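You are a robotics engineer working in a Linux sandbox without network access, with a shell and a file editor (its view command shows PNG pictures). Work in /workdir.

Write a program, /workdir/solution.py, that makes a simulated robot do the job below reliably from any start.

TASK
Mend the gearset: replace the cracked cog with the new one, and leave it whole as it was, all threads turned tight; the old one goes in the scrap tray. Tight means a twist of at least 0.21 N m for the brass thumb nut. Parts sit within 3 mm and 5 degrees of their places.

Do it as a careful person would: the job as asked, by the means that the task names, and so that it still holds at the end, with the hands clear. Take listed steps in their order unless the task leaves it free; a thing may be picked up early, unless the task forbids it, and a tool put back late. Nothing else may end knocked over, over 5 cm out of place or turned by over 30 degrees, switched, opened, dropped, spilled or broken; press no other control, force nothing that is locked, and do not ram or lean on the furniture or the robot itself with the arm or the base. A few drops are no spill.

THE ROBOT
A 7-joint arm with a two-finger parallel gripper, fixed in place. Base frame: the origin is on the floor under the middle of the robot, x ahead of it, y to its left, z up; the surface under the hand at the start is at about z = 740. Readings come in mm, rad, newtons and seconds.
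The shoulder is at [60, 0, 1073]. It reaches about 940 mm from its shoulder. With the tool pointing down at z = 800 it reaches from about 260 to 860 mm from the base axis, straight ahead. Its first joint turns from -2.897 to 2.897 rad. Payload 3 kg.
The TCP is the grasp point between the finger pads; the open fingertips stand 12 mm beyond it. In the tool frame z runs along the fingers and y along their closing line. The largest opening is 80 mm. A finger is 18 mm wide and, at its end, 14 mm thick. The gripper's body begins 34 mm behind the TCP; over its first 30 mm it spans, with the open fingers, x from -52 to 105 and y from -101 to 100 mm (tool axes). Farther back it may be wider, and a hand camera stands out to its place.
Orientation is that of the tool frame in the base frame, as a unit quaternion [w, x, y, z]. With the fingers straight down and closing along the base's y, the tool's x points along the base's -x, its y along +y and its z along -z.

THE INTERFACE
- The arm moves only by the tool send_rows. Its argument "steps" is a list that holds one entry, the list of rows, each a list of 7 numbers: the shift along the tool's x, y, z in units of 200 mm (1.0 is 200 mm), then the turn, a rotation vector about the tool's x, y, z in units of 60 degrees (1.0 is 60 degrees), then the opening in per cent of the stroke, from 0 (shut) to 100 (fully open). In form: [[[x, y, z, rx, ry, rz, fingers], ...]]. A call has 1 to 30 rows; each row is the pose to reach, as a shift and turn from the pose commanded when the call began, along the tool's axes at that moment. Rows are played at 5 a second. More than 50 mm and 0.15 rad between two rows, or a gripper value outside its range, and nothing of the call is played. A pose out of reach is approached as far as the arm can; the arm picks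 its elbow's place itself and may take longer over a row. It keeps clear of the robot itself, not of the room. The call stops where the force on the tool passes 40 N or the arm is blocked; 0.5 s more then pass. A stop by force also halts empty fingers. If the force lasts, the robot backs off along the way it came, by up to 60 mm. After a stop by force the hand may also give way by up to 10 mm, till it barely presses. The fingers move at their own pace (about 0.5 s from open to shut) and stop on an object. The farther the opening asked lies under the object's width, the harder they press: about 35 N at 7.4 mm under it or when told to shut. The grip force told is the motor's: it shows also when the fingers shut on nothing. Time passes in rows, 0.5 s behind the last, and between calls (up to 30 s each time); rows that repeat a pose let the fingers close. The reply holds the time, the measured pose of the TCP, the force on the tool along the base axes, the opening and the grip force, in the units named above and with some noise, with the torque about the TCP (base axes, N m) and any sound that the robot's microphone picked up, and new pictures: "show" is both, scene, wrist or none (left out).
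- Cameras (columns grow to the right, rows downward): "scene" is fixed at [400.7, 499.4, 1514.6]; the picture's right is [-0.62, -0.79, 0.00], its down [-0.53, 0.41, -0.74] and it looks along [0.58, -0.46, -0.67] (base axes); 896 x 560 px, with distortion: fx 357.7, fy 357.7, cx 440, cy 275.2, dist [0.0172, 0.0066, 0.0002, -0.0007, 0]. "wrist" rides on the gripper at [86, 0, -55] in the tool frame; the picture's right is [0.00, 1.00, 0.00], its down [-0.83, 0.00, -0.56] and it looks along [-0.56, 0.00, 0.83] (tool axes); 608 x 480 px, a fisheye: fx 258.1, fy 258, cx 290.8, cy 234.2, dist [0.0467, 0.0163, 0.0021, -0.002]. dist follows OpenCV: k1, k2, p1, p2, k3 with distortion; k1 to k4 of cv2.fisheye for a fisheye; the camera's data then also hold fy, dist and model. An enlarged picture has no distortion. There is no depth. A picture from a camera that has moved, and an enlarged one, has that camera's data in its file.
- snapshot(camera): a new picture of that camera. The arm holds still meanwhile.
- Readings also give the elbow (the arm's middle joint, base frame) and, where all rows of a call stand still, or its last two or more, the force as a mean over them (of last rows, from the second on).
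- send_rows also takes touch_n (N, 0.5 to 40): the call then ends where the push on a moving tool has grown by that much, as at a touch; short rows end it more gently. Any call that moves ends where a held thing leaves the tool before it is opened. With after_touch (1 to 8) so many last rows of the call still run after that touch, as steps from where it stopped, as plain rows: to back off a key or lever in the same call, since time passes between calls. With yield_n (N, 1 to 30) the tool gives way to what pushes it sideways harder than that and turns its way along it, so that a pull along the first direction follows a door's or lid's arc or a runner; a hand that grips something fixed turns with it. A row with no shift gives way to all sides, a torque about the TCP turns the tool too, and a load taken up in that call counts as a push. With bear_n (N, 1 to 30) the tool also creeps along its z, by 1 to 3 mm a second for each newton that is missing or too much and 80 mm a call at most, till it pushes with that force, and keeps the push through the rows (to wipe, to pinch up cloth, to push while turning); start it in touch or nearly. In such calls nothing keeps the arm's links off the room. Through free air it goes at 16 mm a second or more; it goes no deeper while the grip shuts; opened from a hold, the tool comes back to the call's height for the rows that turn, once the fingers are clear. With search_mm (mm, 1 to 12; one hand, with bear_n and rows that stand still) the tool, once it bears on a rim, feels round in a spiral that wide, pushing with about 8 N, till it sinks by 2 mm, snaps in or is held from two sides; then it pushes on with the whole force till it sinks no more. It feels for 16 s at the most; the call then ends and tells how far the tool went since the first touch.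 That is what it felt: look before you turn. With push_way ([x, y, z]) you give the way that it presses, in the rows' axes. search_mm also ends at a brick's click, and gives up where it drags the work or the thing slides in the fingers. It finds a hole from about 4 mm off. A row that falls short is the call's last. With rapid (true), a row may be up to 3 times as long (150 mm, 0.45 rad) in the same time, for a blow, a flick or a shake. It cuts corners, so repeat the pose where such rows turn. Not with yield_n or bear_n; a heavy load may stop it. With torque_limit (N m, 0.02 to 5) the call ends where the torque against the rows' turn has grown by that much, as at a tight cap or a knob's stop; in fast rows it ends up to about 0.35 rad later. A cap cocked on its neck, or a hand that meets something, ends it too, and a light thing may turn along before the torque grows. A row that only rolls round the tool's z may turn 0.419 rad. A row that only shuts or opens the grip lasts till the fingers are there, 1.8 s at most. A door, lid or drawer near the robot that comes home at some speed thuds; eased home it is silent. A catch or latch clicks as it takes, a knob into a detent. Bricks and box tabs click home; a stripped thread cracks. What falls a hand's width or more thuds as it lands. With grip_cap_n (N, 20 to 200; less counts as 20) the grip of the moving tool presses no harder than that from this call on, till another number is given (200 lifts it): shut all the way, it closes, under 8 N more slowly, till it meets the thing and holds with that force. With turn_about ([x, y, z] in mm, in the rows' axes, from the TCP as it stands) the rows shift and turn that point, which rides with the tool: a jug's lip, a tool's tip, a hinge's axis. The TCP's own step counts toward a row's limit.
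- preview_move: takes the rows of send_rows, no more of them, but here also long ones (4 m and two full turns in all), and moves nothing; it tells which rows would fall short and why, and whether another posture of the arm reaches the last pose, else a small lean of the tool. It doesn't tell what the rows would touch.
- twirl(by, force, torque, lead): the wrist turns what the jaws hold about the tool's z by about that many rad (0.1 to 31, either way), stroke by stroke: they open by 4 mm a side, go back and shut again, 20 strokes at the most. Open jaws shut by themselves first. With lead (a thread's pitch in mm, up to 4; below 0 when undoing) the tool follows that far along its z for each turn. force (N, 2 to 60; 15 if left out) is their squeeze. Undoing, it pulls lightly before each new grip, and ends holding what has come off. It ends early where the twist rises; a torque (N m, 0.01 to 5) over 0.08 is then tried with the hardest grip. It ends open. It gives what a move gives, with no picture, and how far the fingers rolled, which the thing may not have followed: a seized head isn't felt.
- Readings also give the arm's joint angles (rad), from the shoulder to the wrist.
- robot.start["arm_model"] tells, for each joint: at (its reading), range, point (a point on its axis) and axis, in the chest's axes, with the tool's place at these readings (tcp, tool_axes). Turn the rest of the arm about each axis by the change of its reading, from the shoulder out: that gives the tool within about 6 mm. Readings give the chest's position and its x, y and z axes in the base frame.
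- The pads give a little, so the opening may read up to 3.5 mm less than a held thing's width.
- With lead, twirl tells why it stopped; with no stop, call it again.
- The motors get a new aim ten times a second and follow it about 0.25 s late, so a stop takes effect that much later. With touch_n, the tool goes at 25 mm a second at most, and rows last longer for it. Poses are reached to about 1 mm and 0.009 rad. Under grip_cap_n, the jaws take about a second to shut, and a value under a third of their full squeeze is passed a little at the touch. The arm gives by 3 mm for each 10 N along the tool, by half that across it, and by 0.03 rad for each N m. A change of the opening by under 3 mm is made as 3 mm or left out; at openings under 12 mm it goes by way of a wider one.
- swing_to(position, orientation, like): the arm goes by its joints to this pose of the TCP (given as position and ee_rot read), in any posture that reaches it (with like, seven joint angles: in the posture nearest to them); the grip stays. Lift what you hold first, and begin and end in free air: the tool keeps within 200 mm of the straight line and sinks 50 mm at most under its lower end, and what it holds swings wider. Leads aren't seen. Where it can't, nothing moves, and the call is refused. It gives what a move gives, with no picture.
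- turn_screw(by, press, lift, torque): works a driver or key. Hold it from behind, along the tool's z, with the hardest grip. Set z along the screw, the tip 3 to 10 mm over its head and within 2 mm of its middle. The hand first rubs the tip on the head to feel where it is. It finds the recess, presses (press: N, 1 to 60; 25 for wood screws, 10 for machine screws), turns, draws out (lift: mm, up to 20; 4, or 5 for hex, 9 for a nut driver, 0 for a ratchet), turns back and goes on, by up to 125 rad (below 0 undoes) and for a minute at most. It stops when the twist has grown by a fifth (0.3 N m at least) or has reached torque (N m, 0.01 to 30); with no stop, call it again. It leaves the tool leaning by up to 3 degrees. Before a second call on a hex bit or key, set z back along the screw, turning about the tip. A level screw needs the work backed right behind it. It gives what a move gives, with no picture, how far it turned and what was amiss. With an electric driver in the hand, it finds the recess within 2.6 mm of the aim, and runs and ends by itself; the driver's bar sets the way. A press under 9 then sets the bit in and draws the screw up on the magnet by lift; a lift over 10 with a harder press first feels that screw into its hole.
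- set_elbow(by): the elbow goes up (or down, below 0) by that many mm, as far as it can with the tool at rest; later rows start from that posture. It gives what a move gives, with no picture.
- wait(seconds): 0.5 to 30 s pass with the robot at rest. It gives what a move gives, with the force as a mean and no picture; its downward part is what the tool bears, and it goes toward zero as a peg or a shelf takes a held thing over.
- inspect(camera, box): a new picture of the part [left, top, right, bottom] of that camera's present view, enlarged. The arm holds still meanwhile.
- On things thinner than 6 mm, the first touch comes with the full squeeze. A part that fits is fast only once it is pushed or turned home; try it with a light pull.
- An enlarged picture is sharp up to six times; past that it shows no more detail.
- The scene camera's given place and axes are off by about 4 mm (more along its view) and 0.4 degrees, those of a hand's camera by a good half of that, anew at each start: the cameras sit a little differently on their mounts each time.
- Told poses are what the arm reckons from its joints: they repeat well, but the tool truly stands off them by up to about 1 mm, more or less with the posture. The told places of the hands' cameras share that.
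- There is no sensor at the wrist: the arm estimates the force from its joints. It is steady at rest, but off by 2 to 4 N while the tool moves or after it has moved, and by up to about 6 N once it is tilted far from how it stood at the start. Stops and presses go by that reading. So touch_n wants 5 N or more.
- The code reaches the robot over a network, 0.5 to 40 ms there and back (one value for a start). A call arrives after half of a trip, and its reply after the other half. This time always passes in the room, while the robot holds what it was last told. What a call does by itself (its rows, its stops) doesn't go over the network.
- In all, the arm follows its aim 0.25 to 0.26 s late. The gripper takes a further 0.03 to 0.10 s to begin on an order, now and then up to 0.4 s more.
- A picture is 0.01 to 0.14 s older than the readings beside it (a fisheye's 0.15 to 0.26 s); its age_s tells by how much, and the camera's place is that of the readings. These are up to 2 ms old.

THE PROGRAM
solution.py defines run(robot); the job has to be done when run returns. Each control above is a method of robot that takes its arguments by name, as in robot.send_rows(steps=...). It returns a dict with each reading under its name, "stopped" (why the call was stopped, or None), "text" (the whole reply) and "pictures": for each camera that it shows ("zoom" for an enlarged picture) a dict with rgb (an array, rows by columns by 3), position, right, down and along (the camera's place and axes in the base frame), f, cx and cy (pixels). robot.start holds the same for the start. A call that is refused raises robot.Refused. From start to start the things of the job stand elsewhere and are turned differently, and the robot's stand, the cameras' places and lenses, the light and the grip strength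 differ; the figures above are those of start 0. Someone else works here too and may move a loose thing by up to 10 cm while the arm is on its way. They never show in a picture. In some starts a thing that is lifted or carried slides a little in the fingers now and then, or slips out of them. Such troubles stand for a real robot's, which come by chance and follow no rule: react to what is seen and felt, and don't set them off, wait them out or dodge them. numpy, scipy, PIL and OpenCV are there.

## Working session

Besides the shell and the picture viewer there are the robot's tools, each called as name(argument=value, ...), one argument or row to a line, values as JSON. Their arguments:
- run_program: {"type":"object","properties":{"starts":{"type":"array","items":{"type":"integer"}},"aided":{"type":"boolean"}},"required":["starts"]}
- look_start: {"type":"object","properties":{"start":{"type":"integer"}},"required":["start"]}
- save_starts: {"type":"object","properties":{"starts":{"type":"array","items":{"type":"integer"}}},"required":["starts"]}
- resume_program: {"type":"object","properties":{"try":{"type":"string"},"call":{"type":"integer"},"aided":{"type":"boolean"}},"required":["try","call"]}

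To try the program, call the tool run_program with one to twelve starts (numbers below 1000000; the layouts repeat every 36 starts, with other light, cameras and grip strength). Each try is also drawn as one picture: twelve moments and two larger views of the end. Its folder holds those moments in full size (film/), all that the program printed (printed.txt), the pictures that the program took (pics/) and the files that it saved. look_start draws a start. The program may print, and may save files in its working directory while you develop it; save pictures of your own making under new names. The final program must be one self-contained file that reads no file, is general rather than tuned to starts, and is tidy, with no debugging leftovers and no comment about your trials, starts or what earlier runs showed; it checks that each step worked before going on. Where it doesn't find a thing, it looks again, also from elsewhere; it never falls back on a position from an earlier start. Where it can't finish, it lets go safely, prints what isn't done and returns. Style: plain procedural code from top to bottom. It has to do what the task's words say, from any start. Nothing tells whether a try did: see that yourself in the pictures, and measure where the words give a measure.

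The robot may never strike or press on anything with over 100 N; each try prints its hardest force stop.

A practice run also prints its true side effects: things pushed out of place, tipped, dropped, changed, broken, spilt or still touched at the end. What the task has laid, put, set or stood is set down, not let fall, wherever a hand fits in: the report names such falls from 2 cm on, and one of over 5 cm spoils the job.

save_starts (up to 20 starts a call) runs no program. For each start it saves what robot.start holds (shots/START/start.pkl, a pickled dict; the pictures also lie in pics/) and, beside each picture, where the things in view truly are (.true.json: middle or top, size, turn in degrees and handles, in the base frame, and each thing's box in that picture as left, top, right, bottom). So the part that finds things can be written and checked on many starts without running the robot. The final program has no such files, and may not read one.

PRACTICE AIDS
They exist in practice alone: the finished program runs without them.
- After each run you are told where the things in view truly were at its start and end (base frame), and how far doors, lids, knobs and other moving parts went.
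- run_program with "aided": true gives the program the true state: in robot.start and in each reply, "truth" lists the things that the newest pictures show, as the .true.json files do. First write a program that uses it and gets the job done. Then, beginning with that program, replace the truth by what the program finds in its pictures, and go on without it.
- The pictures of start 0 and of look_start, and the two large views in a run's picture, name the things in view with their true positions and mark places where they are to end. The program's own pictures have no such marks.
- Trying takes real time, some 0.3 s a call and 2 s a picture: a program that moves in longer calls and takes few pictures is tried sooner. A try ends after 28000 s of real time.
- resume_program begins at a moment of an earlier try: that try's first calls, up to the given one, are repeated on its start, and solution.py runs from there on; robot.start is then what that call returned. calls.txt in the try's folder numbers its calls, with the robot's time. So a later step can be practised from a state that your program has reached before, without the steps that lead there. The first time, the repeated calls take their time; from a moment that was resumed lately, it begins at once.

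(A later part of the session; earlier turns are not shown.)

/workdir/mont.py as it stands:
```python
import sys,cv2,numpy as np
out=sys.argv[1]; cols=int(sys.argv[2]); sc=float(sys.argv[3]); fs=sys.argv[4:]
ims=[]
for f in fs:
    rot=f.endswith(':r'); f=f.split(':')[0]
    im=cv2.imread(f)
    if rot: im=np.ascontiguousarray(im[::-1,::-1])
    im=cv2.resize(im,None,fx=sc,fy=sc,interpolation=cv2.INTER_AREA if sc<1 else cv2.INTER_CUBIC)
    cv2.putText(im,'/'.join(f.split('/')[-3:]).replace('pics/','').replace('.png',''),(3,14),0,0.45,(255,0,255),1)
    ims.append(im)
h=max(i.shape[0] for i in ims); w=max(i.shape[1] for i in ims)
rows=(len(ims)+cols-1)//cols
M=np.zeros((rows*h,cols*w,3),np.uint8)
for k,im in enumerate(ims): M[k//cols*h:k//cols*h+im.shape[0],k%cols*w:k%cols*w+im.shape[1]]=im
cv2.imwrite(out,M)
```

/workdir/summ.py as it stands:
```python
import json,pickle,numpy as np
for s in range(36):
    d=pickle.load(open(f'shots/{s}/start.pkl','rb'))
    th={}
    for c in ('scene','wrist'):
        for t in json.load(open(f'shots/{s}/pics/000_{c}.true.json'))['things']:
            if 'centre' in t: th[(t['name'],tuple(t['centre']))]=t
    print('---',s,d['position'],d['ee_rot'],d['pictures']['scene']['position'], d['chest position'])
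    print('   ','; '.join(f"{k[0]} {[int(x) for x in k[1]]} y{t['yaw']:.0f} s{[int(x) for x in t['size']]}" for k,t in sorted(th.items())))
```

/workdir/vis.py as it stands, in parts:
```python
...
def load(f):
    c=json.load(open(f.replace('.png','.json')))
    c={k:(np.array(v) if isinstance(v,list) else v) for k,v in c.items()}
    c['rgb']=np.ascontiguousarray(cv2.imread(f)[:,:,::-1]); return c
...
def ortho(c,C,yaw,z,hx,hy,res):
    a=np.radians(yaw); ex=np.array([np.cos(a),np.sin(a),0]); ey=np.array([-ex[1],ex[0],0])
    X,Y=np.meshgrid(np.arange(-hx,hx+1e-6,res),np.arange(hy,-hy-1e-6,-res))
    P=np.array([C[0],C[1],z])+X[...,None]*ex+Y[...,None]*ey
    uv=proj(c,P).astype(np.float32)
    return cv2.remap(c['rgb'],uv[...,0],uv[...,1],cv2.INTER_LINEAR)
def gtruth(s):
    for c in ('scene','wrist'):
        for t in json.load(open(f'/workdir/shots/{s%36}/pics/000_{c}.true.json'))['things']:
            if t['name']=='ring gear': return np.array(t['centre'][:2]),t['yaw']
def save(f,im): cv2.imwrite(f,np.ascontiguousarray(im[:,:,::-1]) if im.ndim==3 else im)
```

```bash
cd /workdir && ls runs/012_start0/pics | head -50; cat runs/012_start0/printed.txt | cut -c1-200; python3 mont.py tmp/m.png 3 1 runs/012_start0/pics/00[0-9]_wrist.png runs/012_start0/pics/01[0-9]_wrist.png; python3 summ.py | head -40
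```

```text
000_scene.json
000_scene.png
000_wrist.json
000_wrist.png
002_wrist.json
002_wrist.png
003_wrist.json
003_wrist.png
006_wrist.json
006_wrist.png
007_zoom.json
007_zoom.png
009_wrist.json
009_wrist.png
011_zoom.json
011_zoom.png
013_wrist.json
013_wrist.png
014_zoom.json
014_zoom.png
016_wrist.json
016_wrist.png
018_zoom.json
018_zoom.png
020_wrist.json
020_wrist.png
021_zoom.json
021_zoom.png
           t=0.0 p=[ 532.3  -65.3 1071.1] yaw=-0.1 z=[ 0.11 -0.  ] F=[0. 0. 0.] M=[0. 0. 0.] w=80.0 gf=0.0 stop= 
move       t=2.5 p=[ 634.8   95.8 1088.8] yaw=9.4 z=[-0.24  0.1 ] F=[ 0.3 -0.9  0.2] M=[0.13 0.02 0.01] w=80.0 gf=0.0 stop= 
move       t=6.4 p=[ 635.1   94.4 1090.3] yaw=129.3 z=[ 0.1  -0.05] F=[-0.5 -1.3  1.1] M=[ 0.11 -0.05 -0.1 ] w=80.0 gf=0.2 stop= 
move       t=10.1 p=[635.1  94.6 930.1] yaw=-170.6 z=[-0.11 -0.01] F=[-0.7 -2.2 -1. ] M=[ 0.17 -0.06 -0.07] w=80.0 gf=0.0 stop= 
move       t=14.1 p=[634.7  95.4 929.4] yaw=99.3 z=[ 0. -0.] F=[ 1.2 -1.8 -0.3] M=[0.19 0.14 0.08] w=80.0 gf=0.1 stop= 
move       t=18.2 p=[635.4  94.6 929.9] yaw=9.1 z=[0. 0.] F=[-0.7  0.  -0.1] M=[-0.04 -0.04 -0.14] w=80.0 gf=0.1 stop= 
move       t=22.1 p=[635.1  95.2 930. ] yaw=-80.7 z=[-0.16 -0.01] F=[ 0.9 -1.5  0.2] M=[ 0.14  0.08 -0.05] w=80.0 gf=0.0 stop= 
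move       t=26.1 p=[634.7  95.6 880. ] yaw=9.6 z=[0.33 0.14] F=[-0.1 -1.3  0. ] M=[ 0.22 -0.02 -0.09] w=80.0 gf=0.1 stop= 
--- 0 [532.3, -65.3, 1071.1] [0.001, 0.001, 1.0, 0.0] [ 400.7  499.4 1514.6] [-0.1, -0.0, 1073.0]
    brass thumb nut [635, -9, 803] y-90 s[29, 29, 16]; brass thumb nut [635, 199, 803] y-90 s[29, 29, 16]; clear guard [635, 95, 801] y-90 s[234, 176, 23]; cog [440, 137, 756] y-131 s[48, 48, 32]; cog [657, 57, 770] y-60 s[48, 48, 32]; cog [657, 133, 770] y60 s[48, 48, 32]; cracked cog [591, 95, 770] y180 s[48, 48, 32]; leaflet [858, 73, 873] y-91 s[420, 193, 265]; red hand knob [635, 95, 823] y-90 s[51, 51, 16]; ring gear [635, 95, 762] y-90 s[164, 164, 16]; scrap tray [641, -261, 755] y-73 s[120, 100, 30]; sun gear [635, 95, 792] y-90 s[48, 48, 77]
--- 1 [406.2, 281.9, 1069.0] [0.0, 0.0, 1.0, 0.0] [ 400.2  499.2 1354.5] [-0.0, 0.0, 1073.3]
    brass thumb nut [685, 41, 803] y-90 s[29, 29, 16]; brass thumb nut [685, 249, 803] y-90 s[29, 29, 16]; clear guard [685, 145, 801] y-90 s[234, 176, 23]; cog [707, 107, 770] y-60 s[48, 48, 32]; cog [707, 183, 770] y60 s[48, 48, 32]; cog [776, 357, 756] y156 s[48, 48, 32]; cracked cog [641, 145, 770] y180 s[48, 48, 32]; red hand knob [685, 145, 823] y-90 s[51, 51, 16]; ring gear [685, 145, 762] y-90 s[164, 164, 16]; sun gear [685, 145, 792] y-90 s[48, 48, 77]
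--- 2 [394.1, 397.3, 1016.6] [0.0, -0.001, 1.0, 0.0] [ 400.6  500.2 1514.4] [0.0, -0.1, 1072.9]
    brass thumb nut [685, 141, 803] y-90 s[29, 29, 16]; brass thumb nut [685, 349, 803] y-90 s[29, 29, 16]; clear guard [685, 245, 801] y-90 s[234, 176, 23]; cog [524, 409, 756] y-149 s[48, 48, 32]; cog [707, 207, 770] y-60 s[48, 48, 32]; cog [707, 283, 770] y60 s[48, 48, 32]; cracked cog [641, 245, 770] y-180 s[48, 48, 32]; red hand knob [685, 245, 823] y-90 s[51, 51, 16]; ring gear [685, 245, 762] y-90 s[164, 164, 16]; sun gear [685, 245, 792] y-90 s[48, 48, 77]
--- 3 [431.2, -66.0, 1070.2] [0.0, 0.0, 1.0, 0.001] [ 220.2  649.2 1514.6] [-0.0, -0.0, 1073.0]
    brass thumb nut [685, 41, 803] y-90 s[29, 29, 16]; brass thumb nut [685, 249, 803] y-90 s[29, 29, 16]; clear guard [685, 145, 801] y-90 s[234, 176, 23]; cog [696, 428, 756] y-77 s[48, 48, 32]; cog [707, 107, 770] y-60 s[48, 48, 32]; cog [707, 183, 770] y60 s[48, 48, 32]; cracked cog [641, 145, 770] y-180 s[48, 48, 32]; red hand knob [685, 145, 823] y-90 s[51, 51, 16]; ring gear [685, 145, 762] y-90 s[164, 164, 16]; scrap tray [735, -130, 755] y-121 s[120, 100, 30]; sun gear [685, 145, 792] y-90 s[48, 48, 77]
--- 4 [404.1, 57.4, 1053.3] [0.0, 0.001, 1.0, 0.0] [ 400.1 -499.1 1513.6] [-0.0, -0.1, 1072.9]
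    brass thumb nut [635, 41, 803] y-90 s[29, 29, 16]; brass thumb nut [635, 249, 803] y-90 s[29, 29, 16]; clear guard [635, 145, 801] y-90 s[234, 176, 23]; cog [472, 273, 756] y-14 s[48, 48, 32]; cog [657, 107, 770] y-60 s[48, 48, 32]; cog [657, 183, 770] y60 s[48, 48, 32]; cracked cog [591, 145, 770] y180 s[48, 48, 32]; red hand knob [635, 145, 823] y-90 s[51, 51, 16]; ring gear [635, 145, 762] y-90 s[164, 164, 16]; sun gear [635, 145, 792] y-90 s[48, 48, 77]
--- 5 [403.0, 205.7, 1078.3] [0.0, -0.001, 1.0, 0.0] [ 220.3  499.7 1514.3] [0.1, 0.0, 1072.9]
    brass thumb nut [344, 696, 803] y-45 s[29, 29, 16]; brass thumb nut [491, 549, 803] y-45 s[29, 29, 16]; clear guard [417, 622, 801] y-45 s[234, 176, 23]; cog [150, 731, 756] y68 s[48, 48, 32]; cog [406, 665, 770] y105 s[48, 48, 32]; cog [460, 611, 770] y-15 s[48, 48, 32]; cracked cog [386, 591, 770] y-135 s[48, 48, 32]; red hand knob [417, 622, 823] y-45 s[51, 51, 16]; ring gear [417, 622, 762] y-45 s[164, 164, 16]; scrap tray [554, 441, 755] y-69 s[120, 100, 30]; sun gear [417, 622, 792] y-45 s[48, 48, 77]
--- 6 [389.3, -12.1, 1053.7] [0.0, 0.001, 1.0, 0.0] [ 399.8  499.3 1354.4] [-0.0, 0.0, 1073.1]
    brass thumb nut [685, -9, 803] y-90 s[29, 29, 16]; brass thumb nut [685, 199, 803] y-90 s[29, 29, 16]; clear guard [685, 95, 801] y-90 s[234, 176, 23]; cog [703, 403, 756] y15 s[48, 48, 32]; cog [707, 57, 770] y-60 s[48, 48, 32]; cog [707, 133, 770] y60 s[48, 48, 32]; cracked cog [641, 95, 770] y180 s[48, 48, 32]; red hand knob [685, 95, 823] y-90 s[51, 51, 16]; ring gear [685, 95, 762] y-90 s[164, 164, 16]; sun gear [685, 95, 792] y-90 s[48, 48, 77]
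--- 7 [546.4, -113.5, 1106.6] [0.0, 0.0, 1.0, 0.0] [ 400.9  499.7 1514.7] [-0.0, -0.1, 1072.8]
    brass thumb nut [685, -9, 803] y-90 s[29, 29, 16]; brass thumb nut [685, 199, 803] y-90 s[29, 29, 16]; clear guard [685, 95, 801] y-90 s[234, 176, 23]; cog [707, 57, 770] y-60 s[48, 48, 32]; cog [707, 133, 770] y60 s[48, 48, 32]; cog [767, 324, 756] y-6 s[48, 48, 32]; cracked cog [641, 95, 770] y-180 s[48, 48, 32]; red hand knob [685, 95, 823] y-90 s[51, 51, 16]; ring gear [685, 95, 762] y-90 s[164, 164, 16]; scrap tray [661, -194, 755] y-52 s[120, 100, 30]; sun gear [685, 95, 792] y-90 s[48, 48, 77]
--- 8 [476.1, -150.0, 1096.5] [0.0, 0.0, 1.0, 0.0] [ 400.3  649.4 1514.5] [-0.1, -0.1, 1073.0]
    brass thumb nut [535, 406, 803] y135 s[29, 29, 16]; brass thumb nut [682, 259, 803] y135 s[29, 29, 16]; clear guard [608, 332, 801] y135 s[234, 176, 23]; cog [566, 344, 770] y165 s[48, 48, 32]; cog [620, 290, 770] y-75 s[48, 48, 32]; cog [831, 192, 756] y-45 s[48, 48, 32]; cracked cog [639, 363, 770] y45 s[48, 48, 32]; leaflet [455, 134, 873] y137 s[420, 193, 265]; red hand knob [608, 332, 823] y135 s[51, 51, 16]; ring gear [608, 332, 762] y135 s[164, 164, 16]; sun gear [608, 332, 792] y135 s[48, 48, 77]
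--- 9 [463.7, 307.5, 1115.6] [0.0, 0.0, 1.0, 0.0] [  50.6  500.3 1354.5] [-0.2, 0.1, 1073.0]
    brass thumb nut [273, 767, 803] y-45 s[29, 29, 16]; brass thumb nut [420, 620, 803] y-45 s[29, 29, 16]; clear guard [346, 693, 801] y-45 s[234, 176, 23]; cog [21, 662, 756] y160 s[48, 48, 32]; cog [335, 736, 770] y105 s[48, 48, 32]; cog [389, 682, 770] y-15 s[48, 48, 32]; cracked cog [315, 662, 770] y-135 s[48, 48, 32]; red hand knob [346, 693, 823] y-45 s[51, 51, 16]; ring gear [346, 693, 762] y-45 s[164, 164, 16]; sun gear [346, 693, 792] y-45 s[48, 48, 77]
--- 10 [-46.2, 465.9, 1103.2] [-0.002, 0.001, 1.0, 0.0] [ 220.3  500.  1354.2] [-0.1, 0.1, 1073.2]
    brass thumb nut [379, 731, 803] y-45 s[29, 29, 16]; brass thumb nut [526, 584, 803] y-45 s[29, 29, 16]; clear guard [453, 658, 801] y-45 s[234, 176, 23]; cog [346, 569, 756] y46 s[48, 48, 32]; cog [441, 700, 770] y105 s[48, 48, 32]; cog [495, 646, 770] y-15 s[48, 48, 32]; cracked cog [421, 626, 770] y-135 s[48, 48, 32]; red hand knob [453, 658, 823] y-45 s[51, 51, 16]; ring gear [453, 658, 762] y-45 s[164, 164, 16]; sun gear [453, 658, 792] y-45 s[48, 48, 77]
--- 11 [408.5, 167.5, 1107.8] [0.0, 0.0, 1.0, 0.0] [ 399.9  499.1 1354.6] [0.2, 0.2, 1073.1]
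    brass thumb nut [685, 91, 803] y-90 s[29, 29, 16]; brass thumb nut [685, 299, 803] y-90 s[29, 29, 16]; clear guard [685, 195, 801] y-90 s[234, 176, 23]; cog [509, 288, 756] y179 s[48, 48, 32]; cog [707, 157, 770] y-60 s[48, 48, 32]; cog [707, 233, 770] y60 s[48, 48, 32]; cracked cog [641, 195, 770] y-180 s[48, 48, 32]; red hand knob [685, 195, 823] y-90 s[51, 51, 16]; ring gear [685, 195, 762] y-90 s[164, 164, 16]; sun gear [685, 195, 792] y-90 s[48, 48, 77]
--- 12 [181.0, 456.1, 1107.1] [-0.001, 0.0, 1.0, -0.001] [  50.7  650.2 1354.6] [0.1, -0.1, 1073.1]
    brass thumb nut [344, 696, 803] y-45 s[29, 29, 16]; brass thumb nut [491, 549, 803] y-45 s[29, 29, 16]; clear guard [417, 622, 801] y-45 s[234, 176, 23]; cog [179, 697, 756] y25 s[48, 48, 32]; cog [406, 665, 770] y105 s[48, 48, 32]; cog [460, 611, 770] y-15 s[48, 48, 32]; cracked cog [386, 591, 770] y-135 s[48, 48, 32]; red hand knob [417, 622, 823] y-45 s[51, 51, 16]; ring gear [417, 622, 762] y-45 s[164, 164, 16]; sun gear [417, 622, 792] y-45 s[48, 48, 77]
--- 13 [494.2, 75.6, 1094.9] [0.0, 0.0, 1.0, 0.0] [ 220.8  649.9 1514.6] [-0.0, -0.2, 1073.2]
    brass thumb nut [635, 41, 803] y-90 s[29, 29, 16]; brass thumb nut [635, 249, 803] y-90 s[29, 29, 16]; clear guard [635, 145, 801] y-90 s[234, 176, 23]; cog [645, 339, 756] y-123 s[48, 48, 32]; cog [657, 107, 770] y-60 s[48, 48, 32]; cog [657, 183, 770] y60 s[48, 48, 32]; cracked cog [591, 145, 770] y-180 s[48, 48, 32]; red hand knob [635, 145, 823] y-90 s[51, 51, 16]; ring gear [635, 145, 762] y-90 s[164, 164, 16]; sun gear [635, 145, 792] y-90 s[48, 48, 77]
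--- 14 [384.9, 144.6, 1013.9] [0.0, 0.0, 1.0, 0.0] [  50.5  649.3 1354.5] [0.0, -0.1, 1073.0]
    brass thumb nut [379, 660, 803] y-45 s[29, 29, 16]; brass thumb nut [526, 513, 803] y-45 s[29, 29, 16]; clear guard [453, 587, 801] y-45 s[234, 176, 23]; cog [271, 767, 756] y-47 s[48, 48, 32]; cog [441, 629, 770] y105 s[48, 48, 32]; cog [495, 576, 770] y-15 s[48, 48, 32]; cracked cog [421, 556, 770] y-135 s[48, 48, 32]; red hand knob [453, 587, 823] y-45 s[51, 51, 16]; ring gear [453, 587, 762] y-45 s[164, 164, 16]; sun gear [453, 587, 792] y-45 s[48, 48, 77]
--- 15 [355.9, 119.2, 1077.4] [0.0, 0.001, 1.0, 0.0] [ 399.7  649.4 1514.4] [-0.0, 0.0, 1073.1]
    brass thumb nut [685, 141, 803] y-90 s[29, 29, 16]; brass thumb nut [685, 349, 803] y-90 s[29, 29, 16]; clear guard [685, 245, 801] y-90 s[234, 176, 23]; cog [486, 536, 756] y-101 s[48, 48, 32]; cog [707, 207, 770] y-60 s[48, 48, 32]; cog [707, 283, 770] y60 s[48, 48, 32]; cracked cog [641, 245, 770] y180 s[48, 48, 32]; red hand knob [685, 245, 823] y-90 s[51, 51, 16]; ring gear [685, 245, 762] y-90 s[164, 164, 16]; sun gear [685, 245, 792] y-90 s[48, 48, 77]
--- 16 [435.1, 215.2, 1087.4] [0.0, -0.001, 1.0, 0.0] [  50.4  649.5 1514.4] [-0.1, 0.0, 1072.7]
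    brass thumb nut [191, 665, 803] y-180 s[29, 29, 16]; brass thumb nut [399, 665, 803] y-180 s[29, 29, 16]; clear guard [295, 665, 801] y180 s[234, 176, 23]; cog [257, 643, 770] y-150 s[48, 48, 32]; cog [333, 643, 770] y-30 s[48, 48, 32]; cog [562, 548, 756] y18 s[48, 48, 32]; cracked cog [295, 709, 770] y90 s[48, 48, 32]; leaflet [286, 436, 873] y-179 s[420, 193, 265]; red hand knob [295, 665, 823] y-180 s[51, 51, 16]; ring gear [295, 665, 762] y-180 s[164, 164, 16]; sun gear [295, 665, 792] y-180 s[48, 48, 77]
--- 17 [472.8, 198.2, 1058.9] [-0.001, -0.002, 1.0, -0.001] [  50.6  649.7 1354.5] [0.1, -0.0, 1072.9]
    brass thumb nut [308, 731, 803] y-45 s[29, 29, 16]; brass thumb nut [455, 584, 803] y-45 s[29, 29, 16]; clear guard [382, 658, 801] y-45 s[234, 176, 23]; cog [69, 846, 756] y95 s[48, 48, 32]; cog [370, 700, 770] y105 s[48, 48, 32]; cog [424, 646, 770] y-15 s[48, 48, 32]; cracked cog [351, 626, 770] y-135 s[48, 48, 32]; red hand knob [382, 658, 823] y-45 s[51, 51, 16]; ring gear [382, 658, 762] y-45 s[164, 164, 16]; sun gear [382, 658, 792] y-45 s[48, 48, 77]
--- 18 [482.7, -102.6, 1042.3] [0.0, 0.0, 1.0, 0.0] [ 399.8  649.2 1514.5] [-0.3, 0.2, 1072.9]
    brass thumb nut [685, 141, 803] y-90 s[29, 29, 16]; brass thumb nut [685, 349, 803] y-90 s[29, 29, 16]; clear guard [685, 245, 801] y-90 s[234, 176, 23]; cog [707, 207, 770] y-60 s[48, 48, 32]; cog [707, 283, 770] y60 s[48, 48, 32]; cog [725, 462, 756] y74 s[48, 48, 32]; cracked cog [641, 245, 770] y180 s[48, 48, 32]; red hand knob [685, 245, 823] y-90 s[51, 51, 16]; ring gear [685, 245, 762] y-90 s[164, 164, 16]; scrap tray [817, -44, 755] y-97 s[120, 100, 30]; sun gear [685, 245, 792] y-90 s[48, 48, 77]
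--- 19 [444.4, 100.6, 1072.4] [0.0, 0.0, 1.0, 0.0] [ 220.7  499.8 1354.5] [0.1, 0.1, 1073.0]
    brass thumb nut [414, 696, 803] y-45 s[29, 29, 16]; brass thumb nut [561, 549, 803] y-45 s[29, 29, 16]; clear guard [488, 622, 801] y-45 s[234, 176, 23]; cog [401, 386, 756] y126 s[48, 48, 32]; cog [477, 665, 770] y105 s[48, 48, 32]; cog [530, 611, 770] y-15 s[48, 48, 32]; cracked cog [457, 591, 770] y-135 s[48, 48, 32]; red hand knob [488, 622, 823] y-45 s[51, 51, 16]; ring gear [488, 622, 762] y-45 s[164, 164, 16]; sun gear [488, 622, 792] y-45 s[48, 48, 77]Exception ignored on flushing sys.stdout:
BrokenPipeError: [Errno 32] Broken pipe
```

View /workdir/start0/pics/000_scene.png

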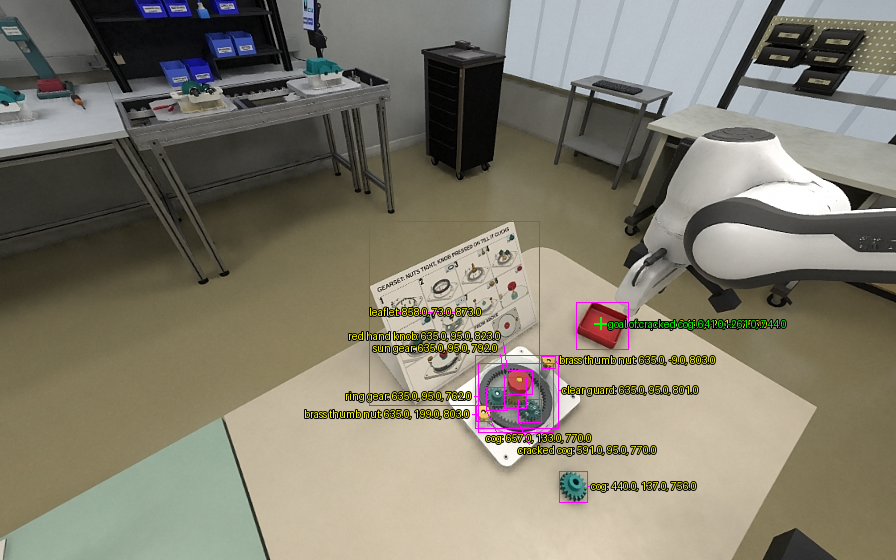

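View /workdir/tmp/m.png

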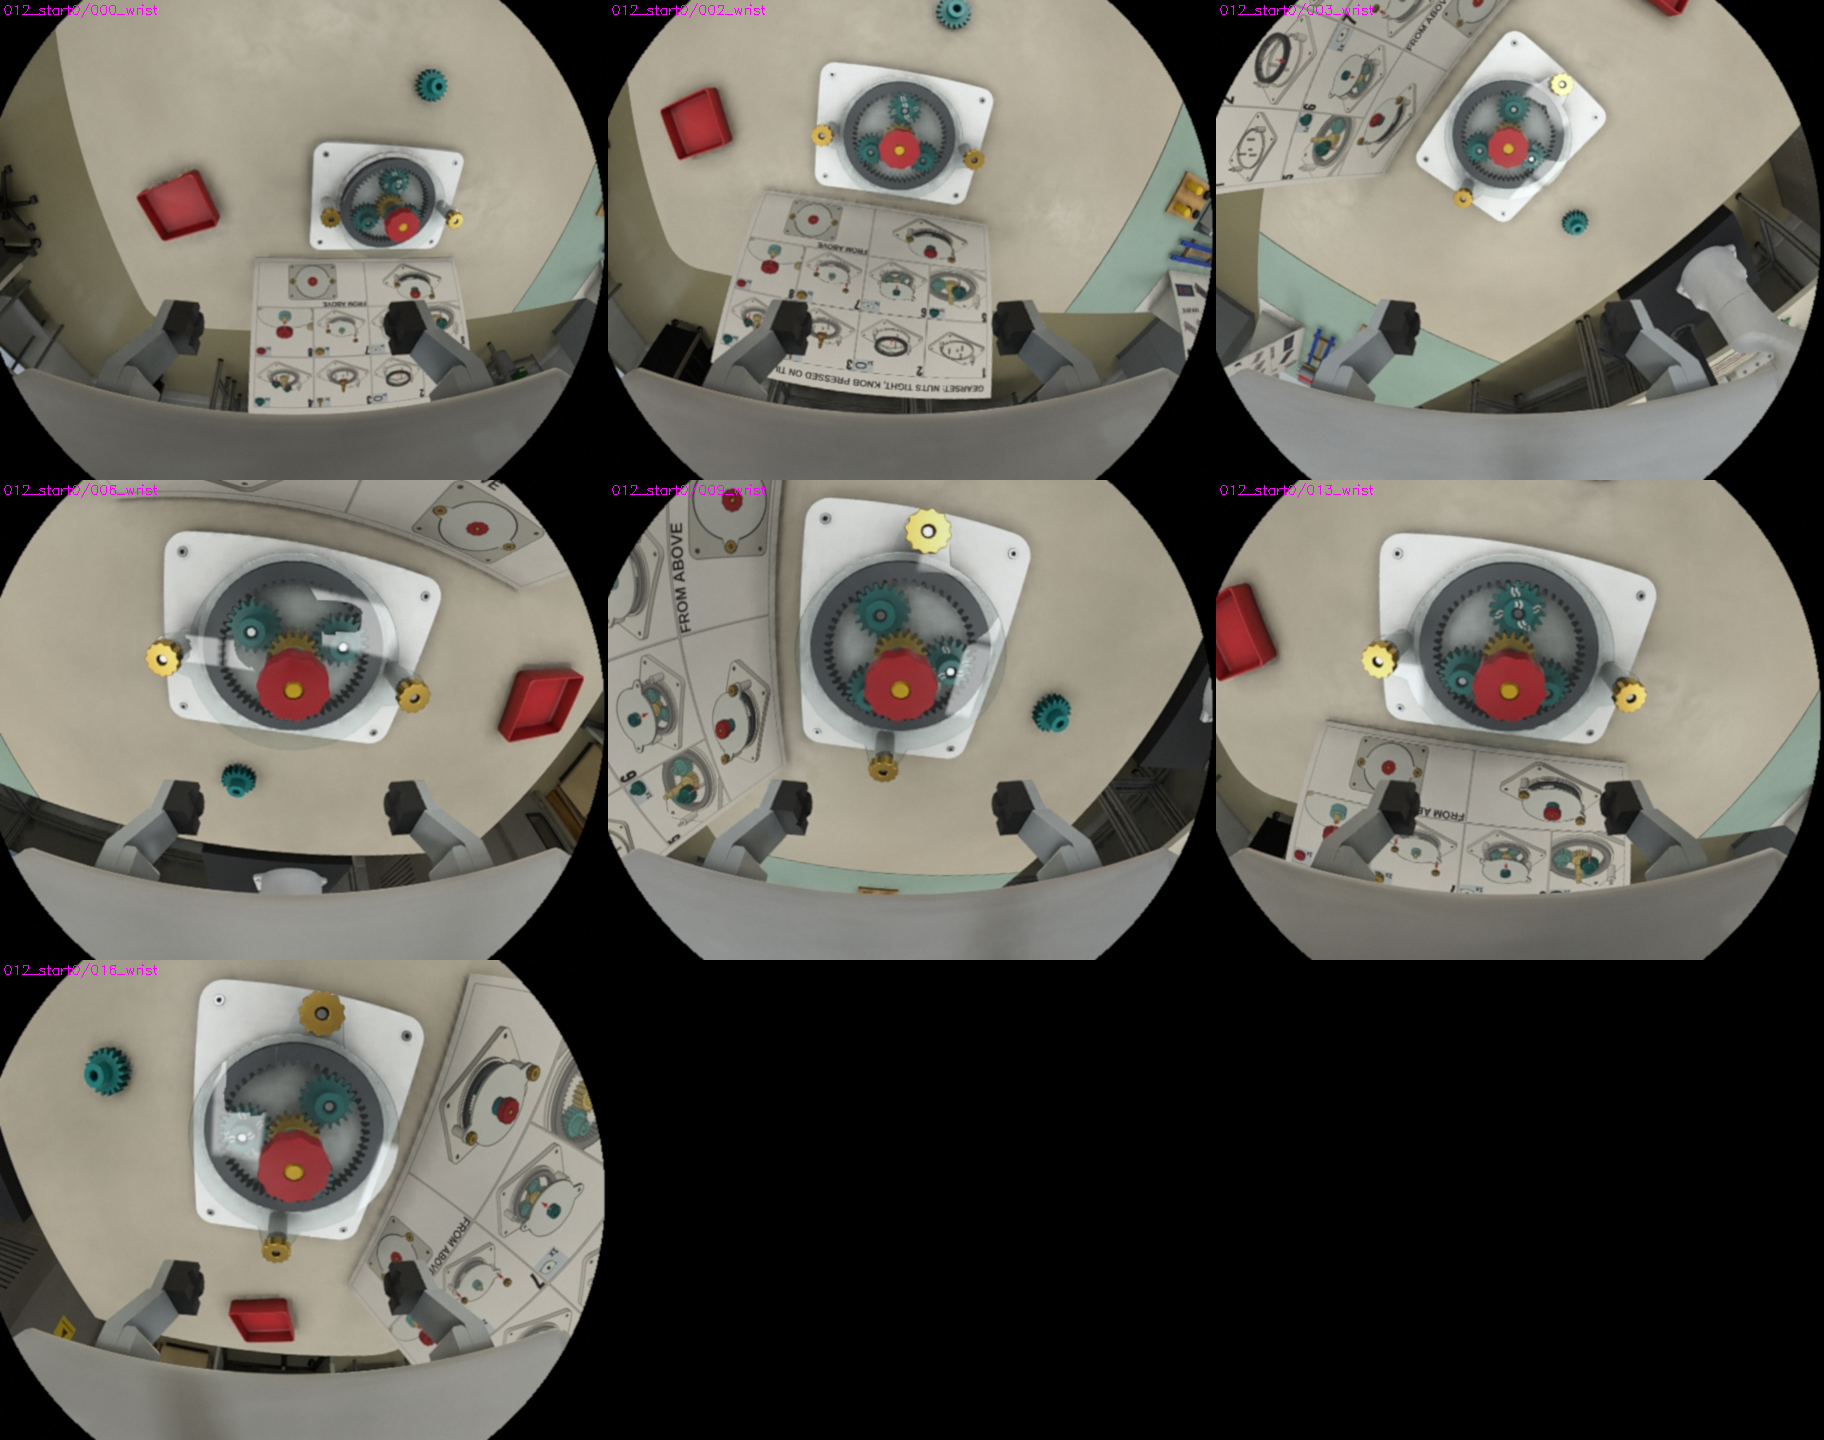

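```bash
cd /workdir && cat > tmp/a.py <<'E'
import sys; sys.path.insert(0,'/workdir')
from vis import *
ims=[]
for s in (0,1,3,5,8,10,13,16,17,21,22,27):
    C,y=gtruth(s)
    fs=sorted(glob.glob(f'runs/012_start{s}/pics/*_wrist.png'))
    c=load(fs[1]); o=ortho(c,C,y,740,560,480,2.5)
    a=np.radians(y); ex=np.array([np.cos(a),np.sin(a)]); ey=np.array([-ex[1],ex[0]])
    d=np.array([60,0])-C; p=(int((d@ex+560)/2.5),int((480-d@ey)/2.5))
    cv2.circle(o,p,int(780/2.5),(0,0,255),1); cv2.circle(o,p,int(360/2.5),(0,0,255),1)
    cv2.putText(o,str(s),(5,20),0,0.7,(255,0,255),2); ims.append(o)
save('tmp/m.png',np.vstack([np.hstack(ims[i:i+4]) for i in (0,4,8)]))
E
python3 tmp/a.py
```

```text
(no output)
```

View /workdir/tmp/m.png

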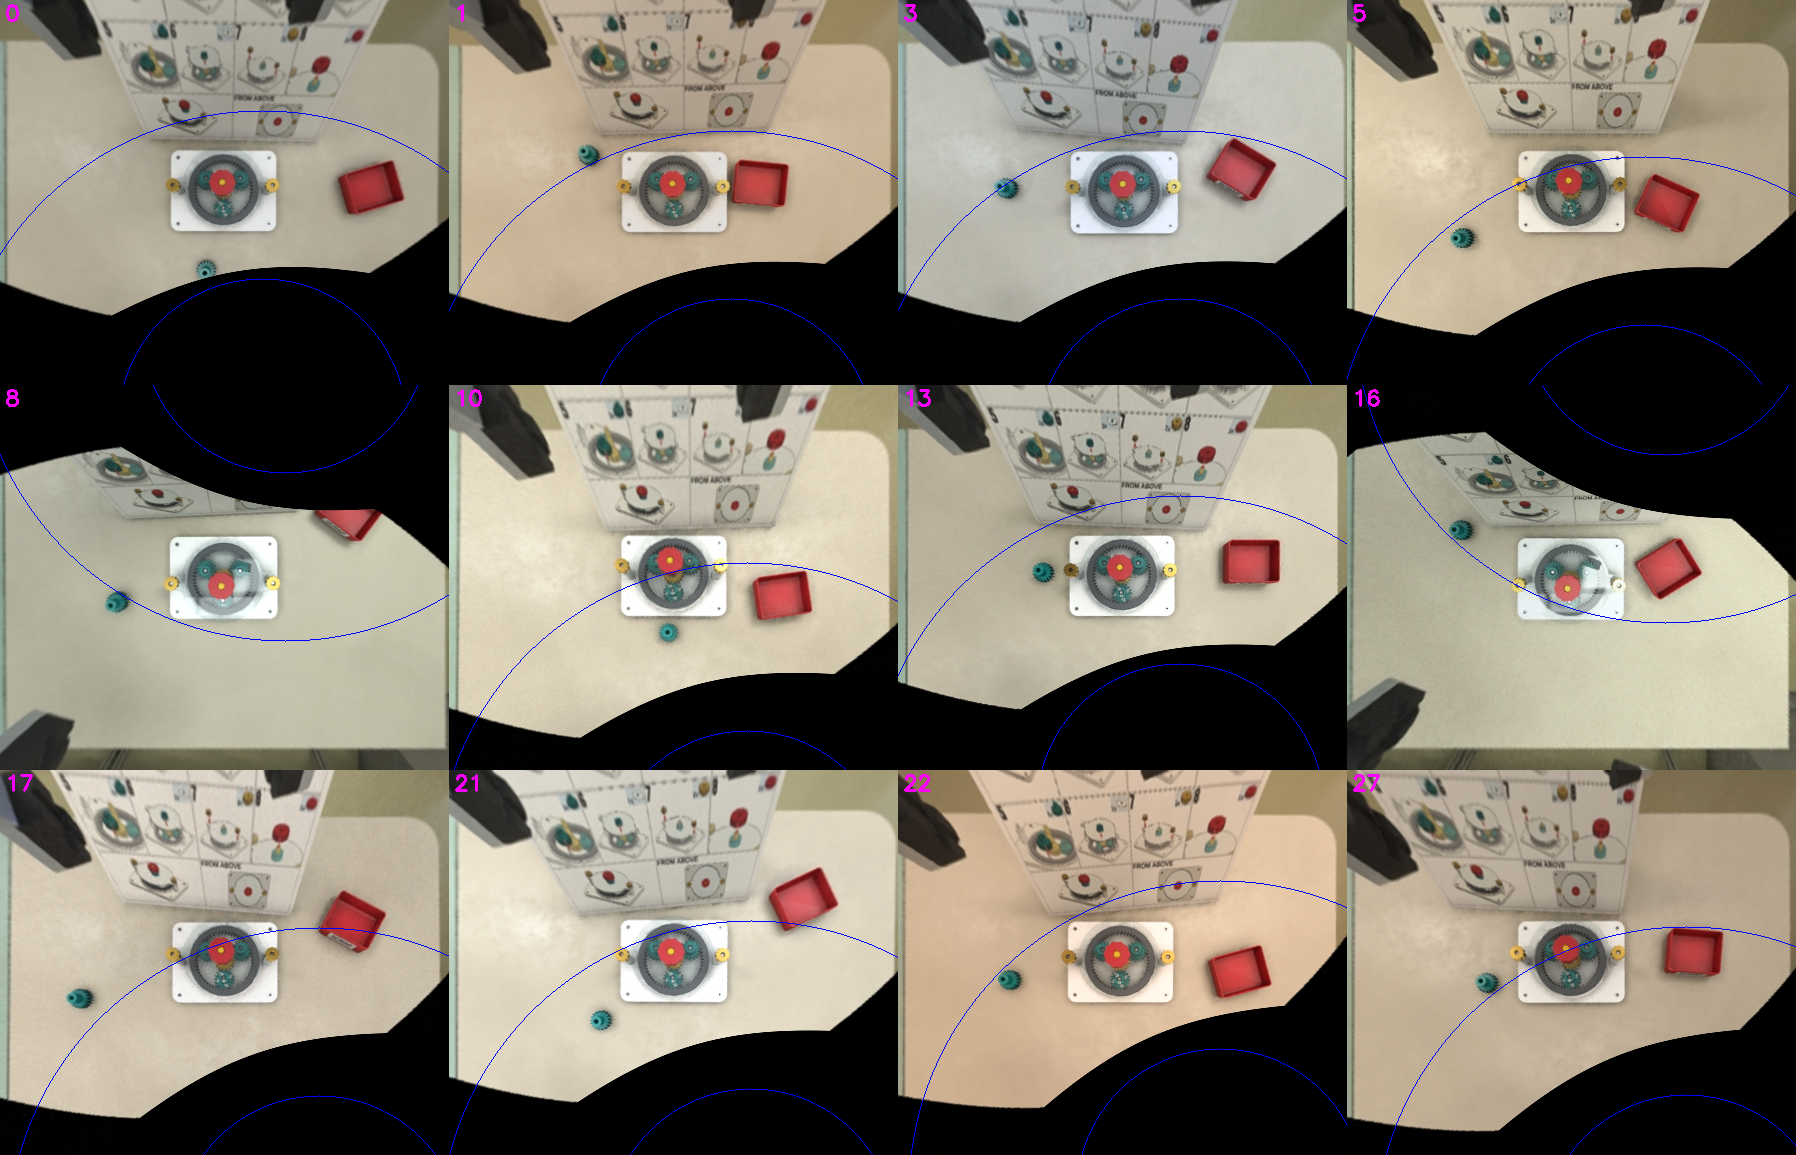

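```bash
cd /workdir && cat > tmp/a.py <<'E'
import sys; sys.path.insert(0,'/workdir')
from vis import *
rows=[]
for s in (0,3,10,16,22,27):
    C,y=gtruth(s); a=np.radians(y); ex=np.array([np.cos(a),np.sin(a)]); ey=np.array([-ex[1],ex[0]])
    fs=sorted(glob.glob(f'runs/012_start{s}/pics/*_wrist.png'))
    r=[]
    for f in (fs[1],fs[3],fs[4],fs[7]):
        c=load(f)
        for sx,sy in ((1,1),(1,-1),(-1,-1),(-1,1)):
            r.append(ortho(c,C+ex*110*sx+ey*80*sy,y,754,13,13,0.25))
    rows.append(np.hstack(r))
A=np.vstack(rows)
r=[]
for s in (0,3,10,16,22,27):
    C,y=gtruth(s); f=sorted(glob.glob(f'runs/012_start{s}/pics/*_zoom.png'))[-1]
    r.append(ortho(load(f),C,y,831,34.5,34.5,0.25))
B=np.hstack(r); B=np.pad(B,((0,0),(0,A.shape[1]-B.shape[1]),(0,0)))
save('tmp/m.png',np.vstack([A,B]))
E
python3 tmp/a.py
```

```text
(no output)
```

View /workdir/tmp/m.png

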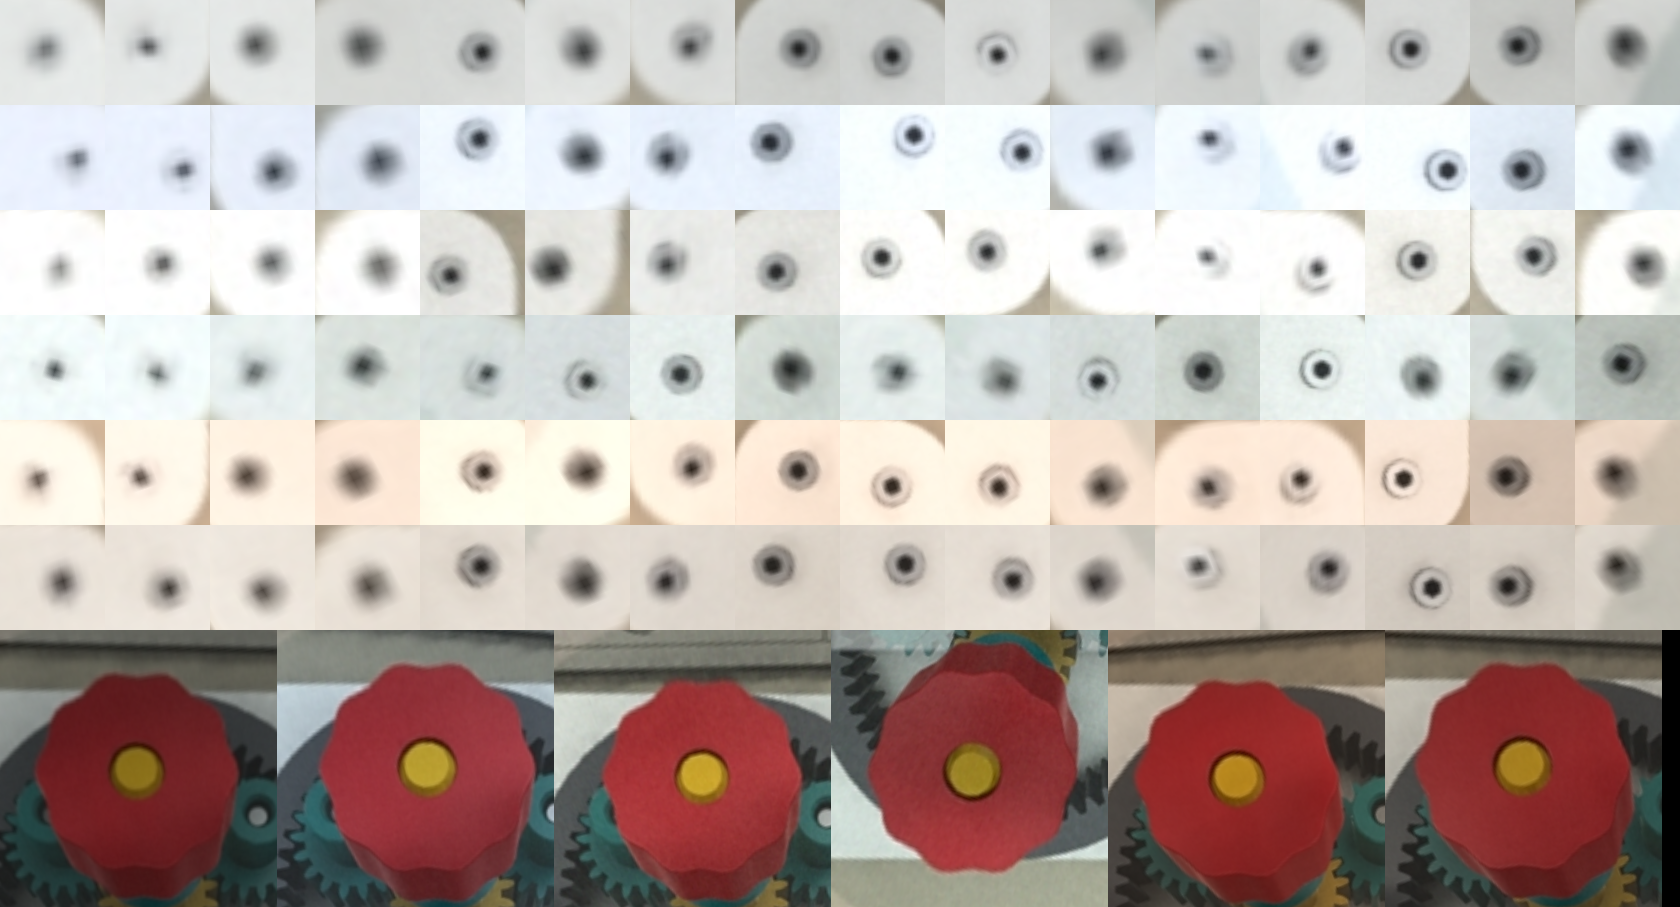

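```bash
cd /workdir && ls runs/008_start0/pics | grep png | tr '\n' ' '; python3 mont.py tmp/m.png 3 1 runs/004_start0/pics/026_zoom.png runs/006_start0/pics/098_zoom.png runs/008_start0/pics/151_zoom.png runs/008_start0/pics/186_zoom.png runs/006_start0/pics/059_zoom.png runs/006_start0/pics/108_wrist.png
```

```text
116_zoom.png 121_wrist.png 122_scene.png 124_wrist.png 125_scene.png 127_wrist.png 128_scene.png 130_wrist.png 131_scene.png 133_wrist.png 134_scene.png 136_wrist.png 137_scene.png 139_wrist.png 140_scene.png 142_wrist.png 143_scene.png 145_wrist.png 146_wrist.png 147_scene.png 149_wrist.png 150_wrist.png 151_zoom.png 152_wrist.png 153_zoom.png 155_wrist.png 157_wrist.png 158_wrist.png 159_scene.png 160_zoom.png 166_wrist.png 167_wrist.png 168_scene.png 169_zoom.png 176_wrist.png 177_wrist.png 178_scene.png 180_wrist.png 181_wrist.png 182_zoom.png 184_wrist.png 185_wrist.png 186_zoom.png 189_scene.png 190_zoom.png 193_scene.png 194_zoom.png 
```

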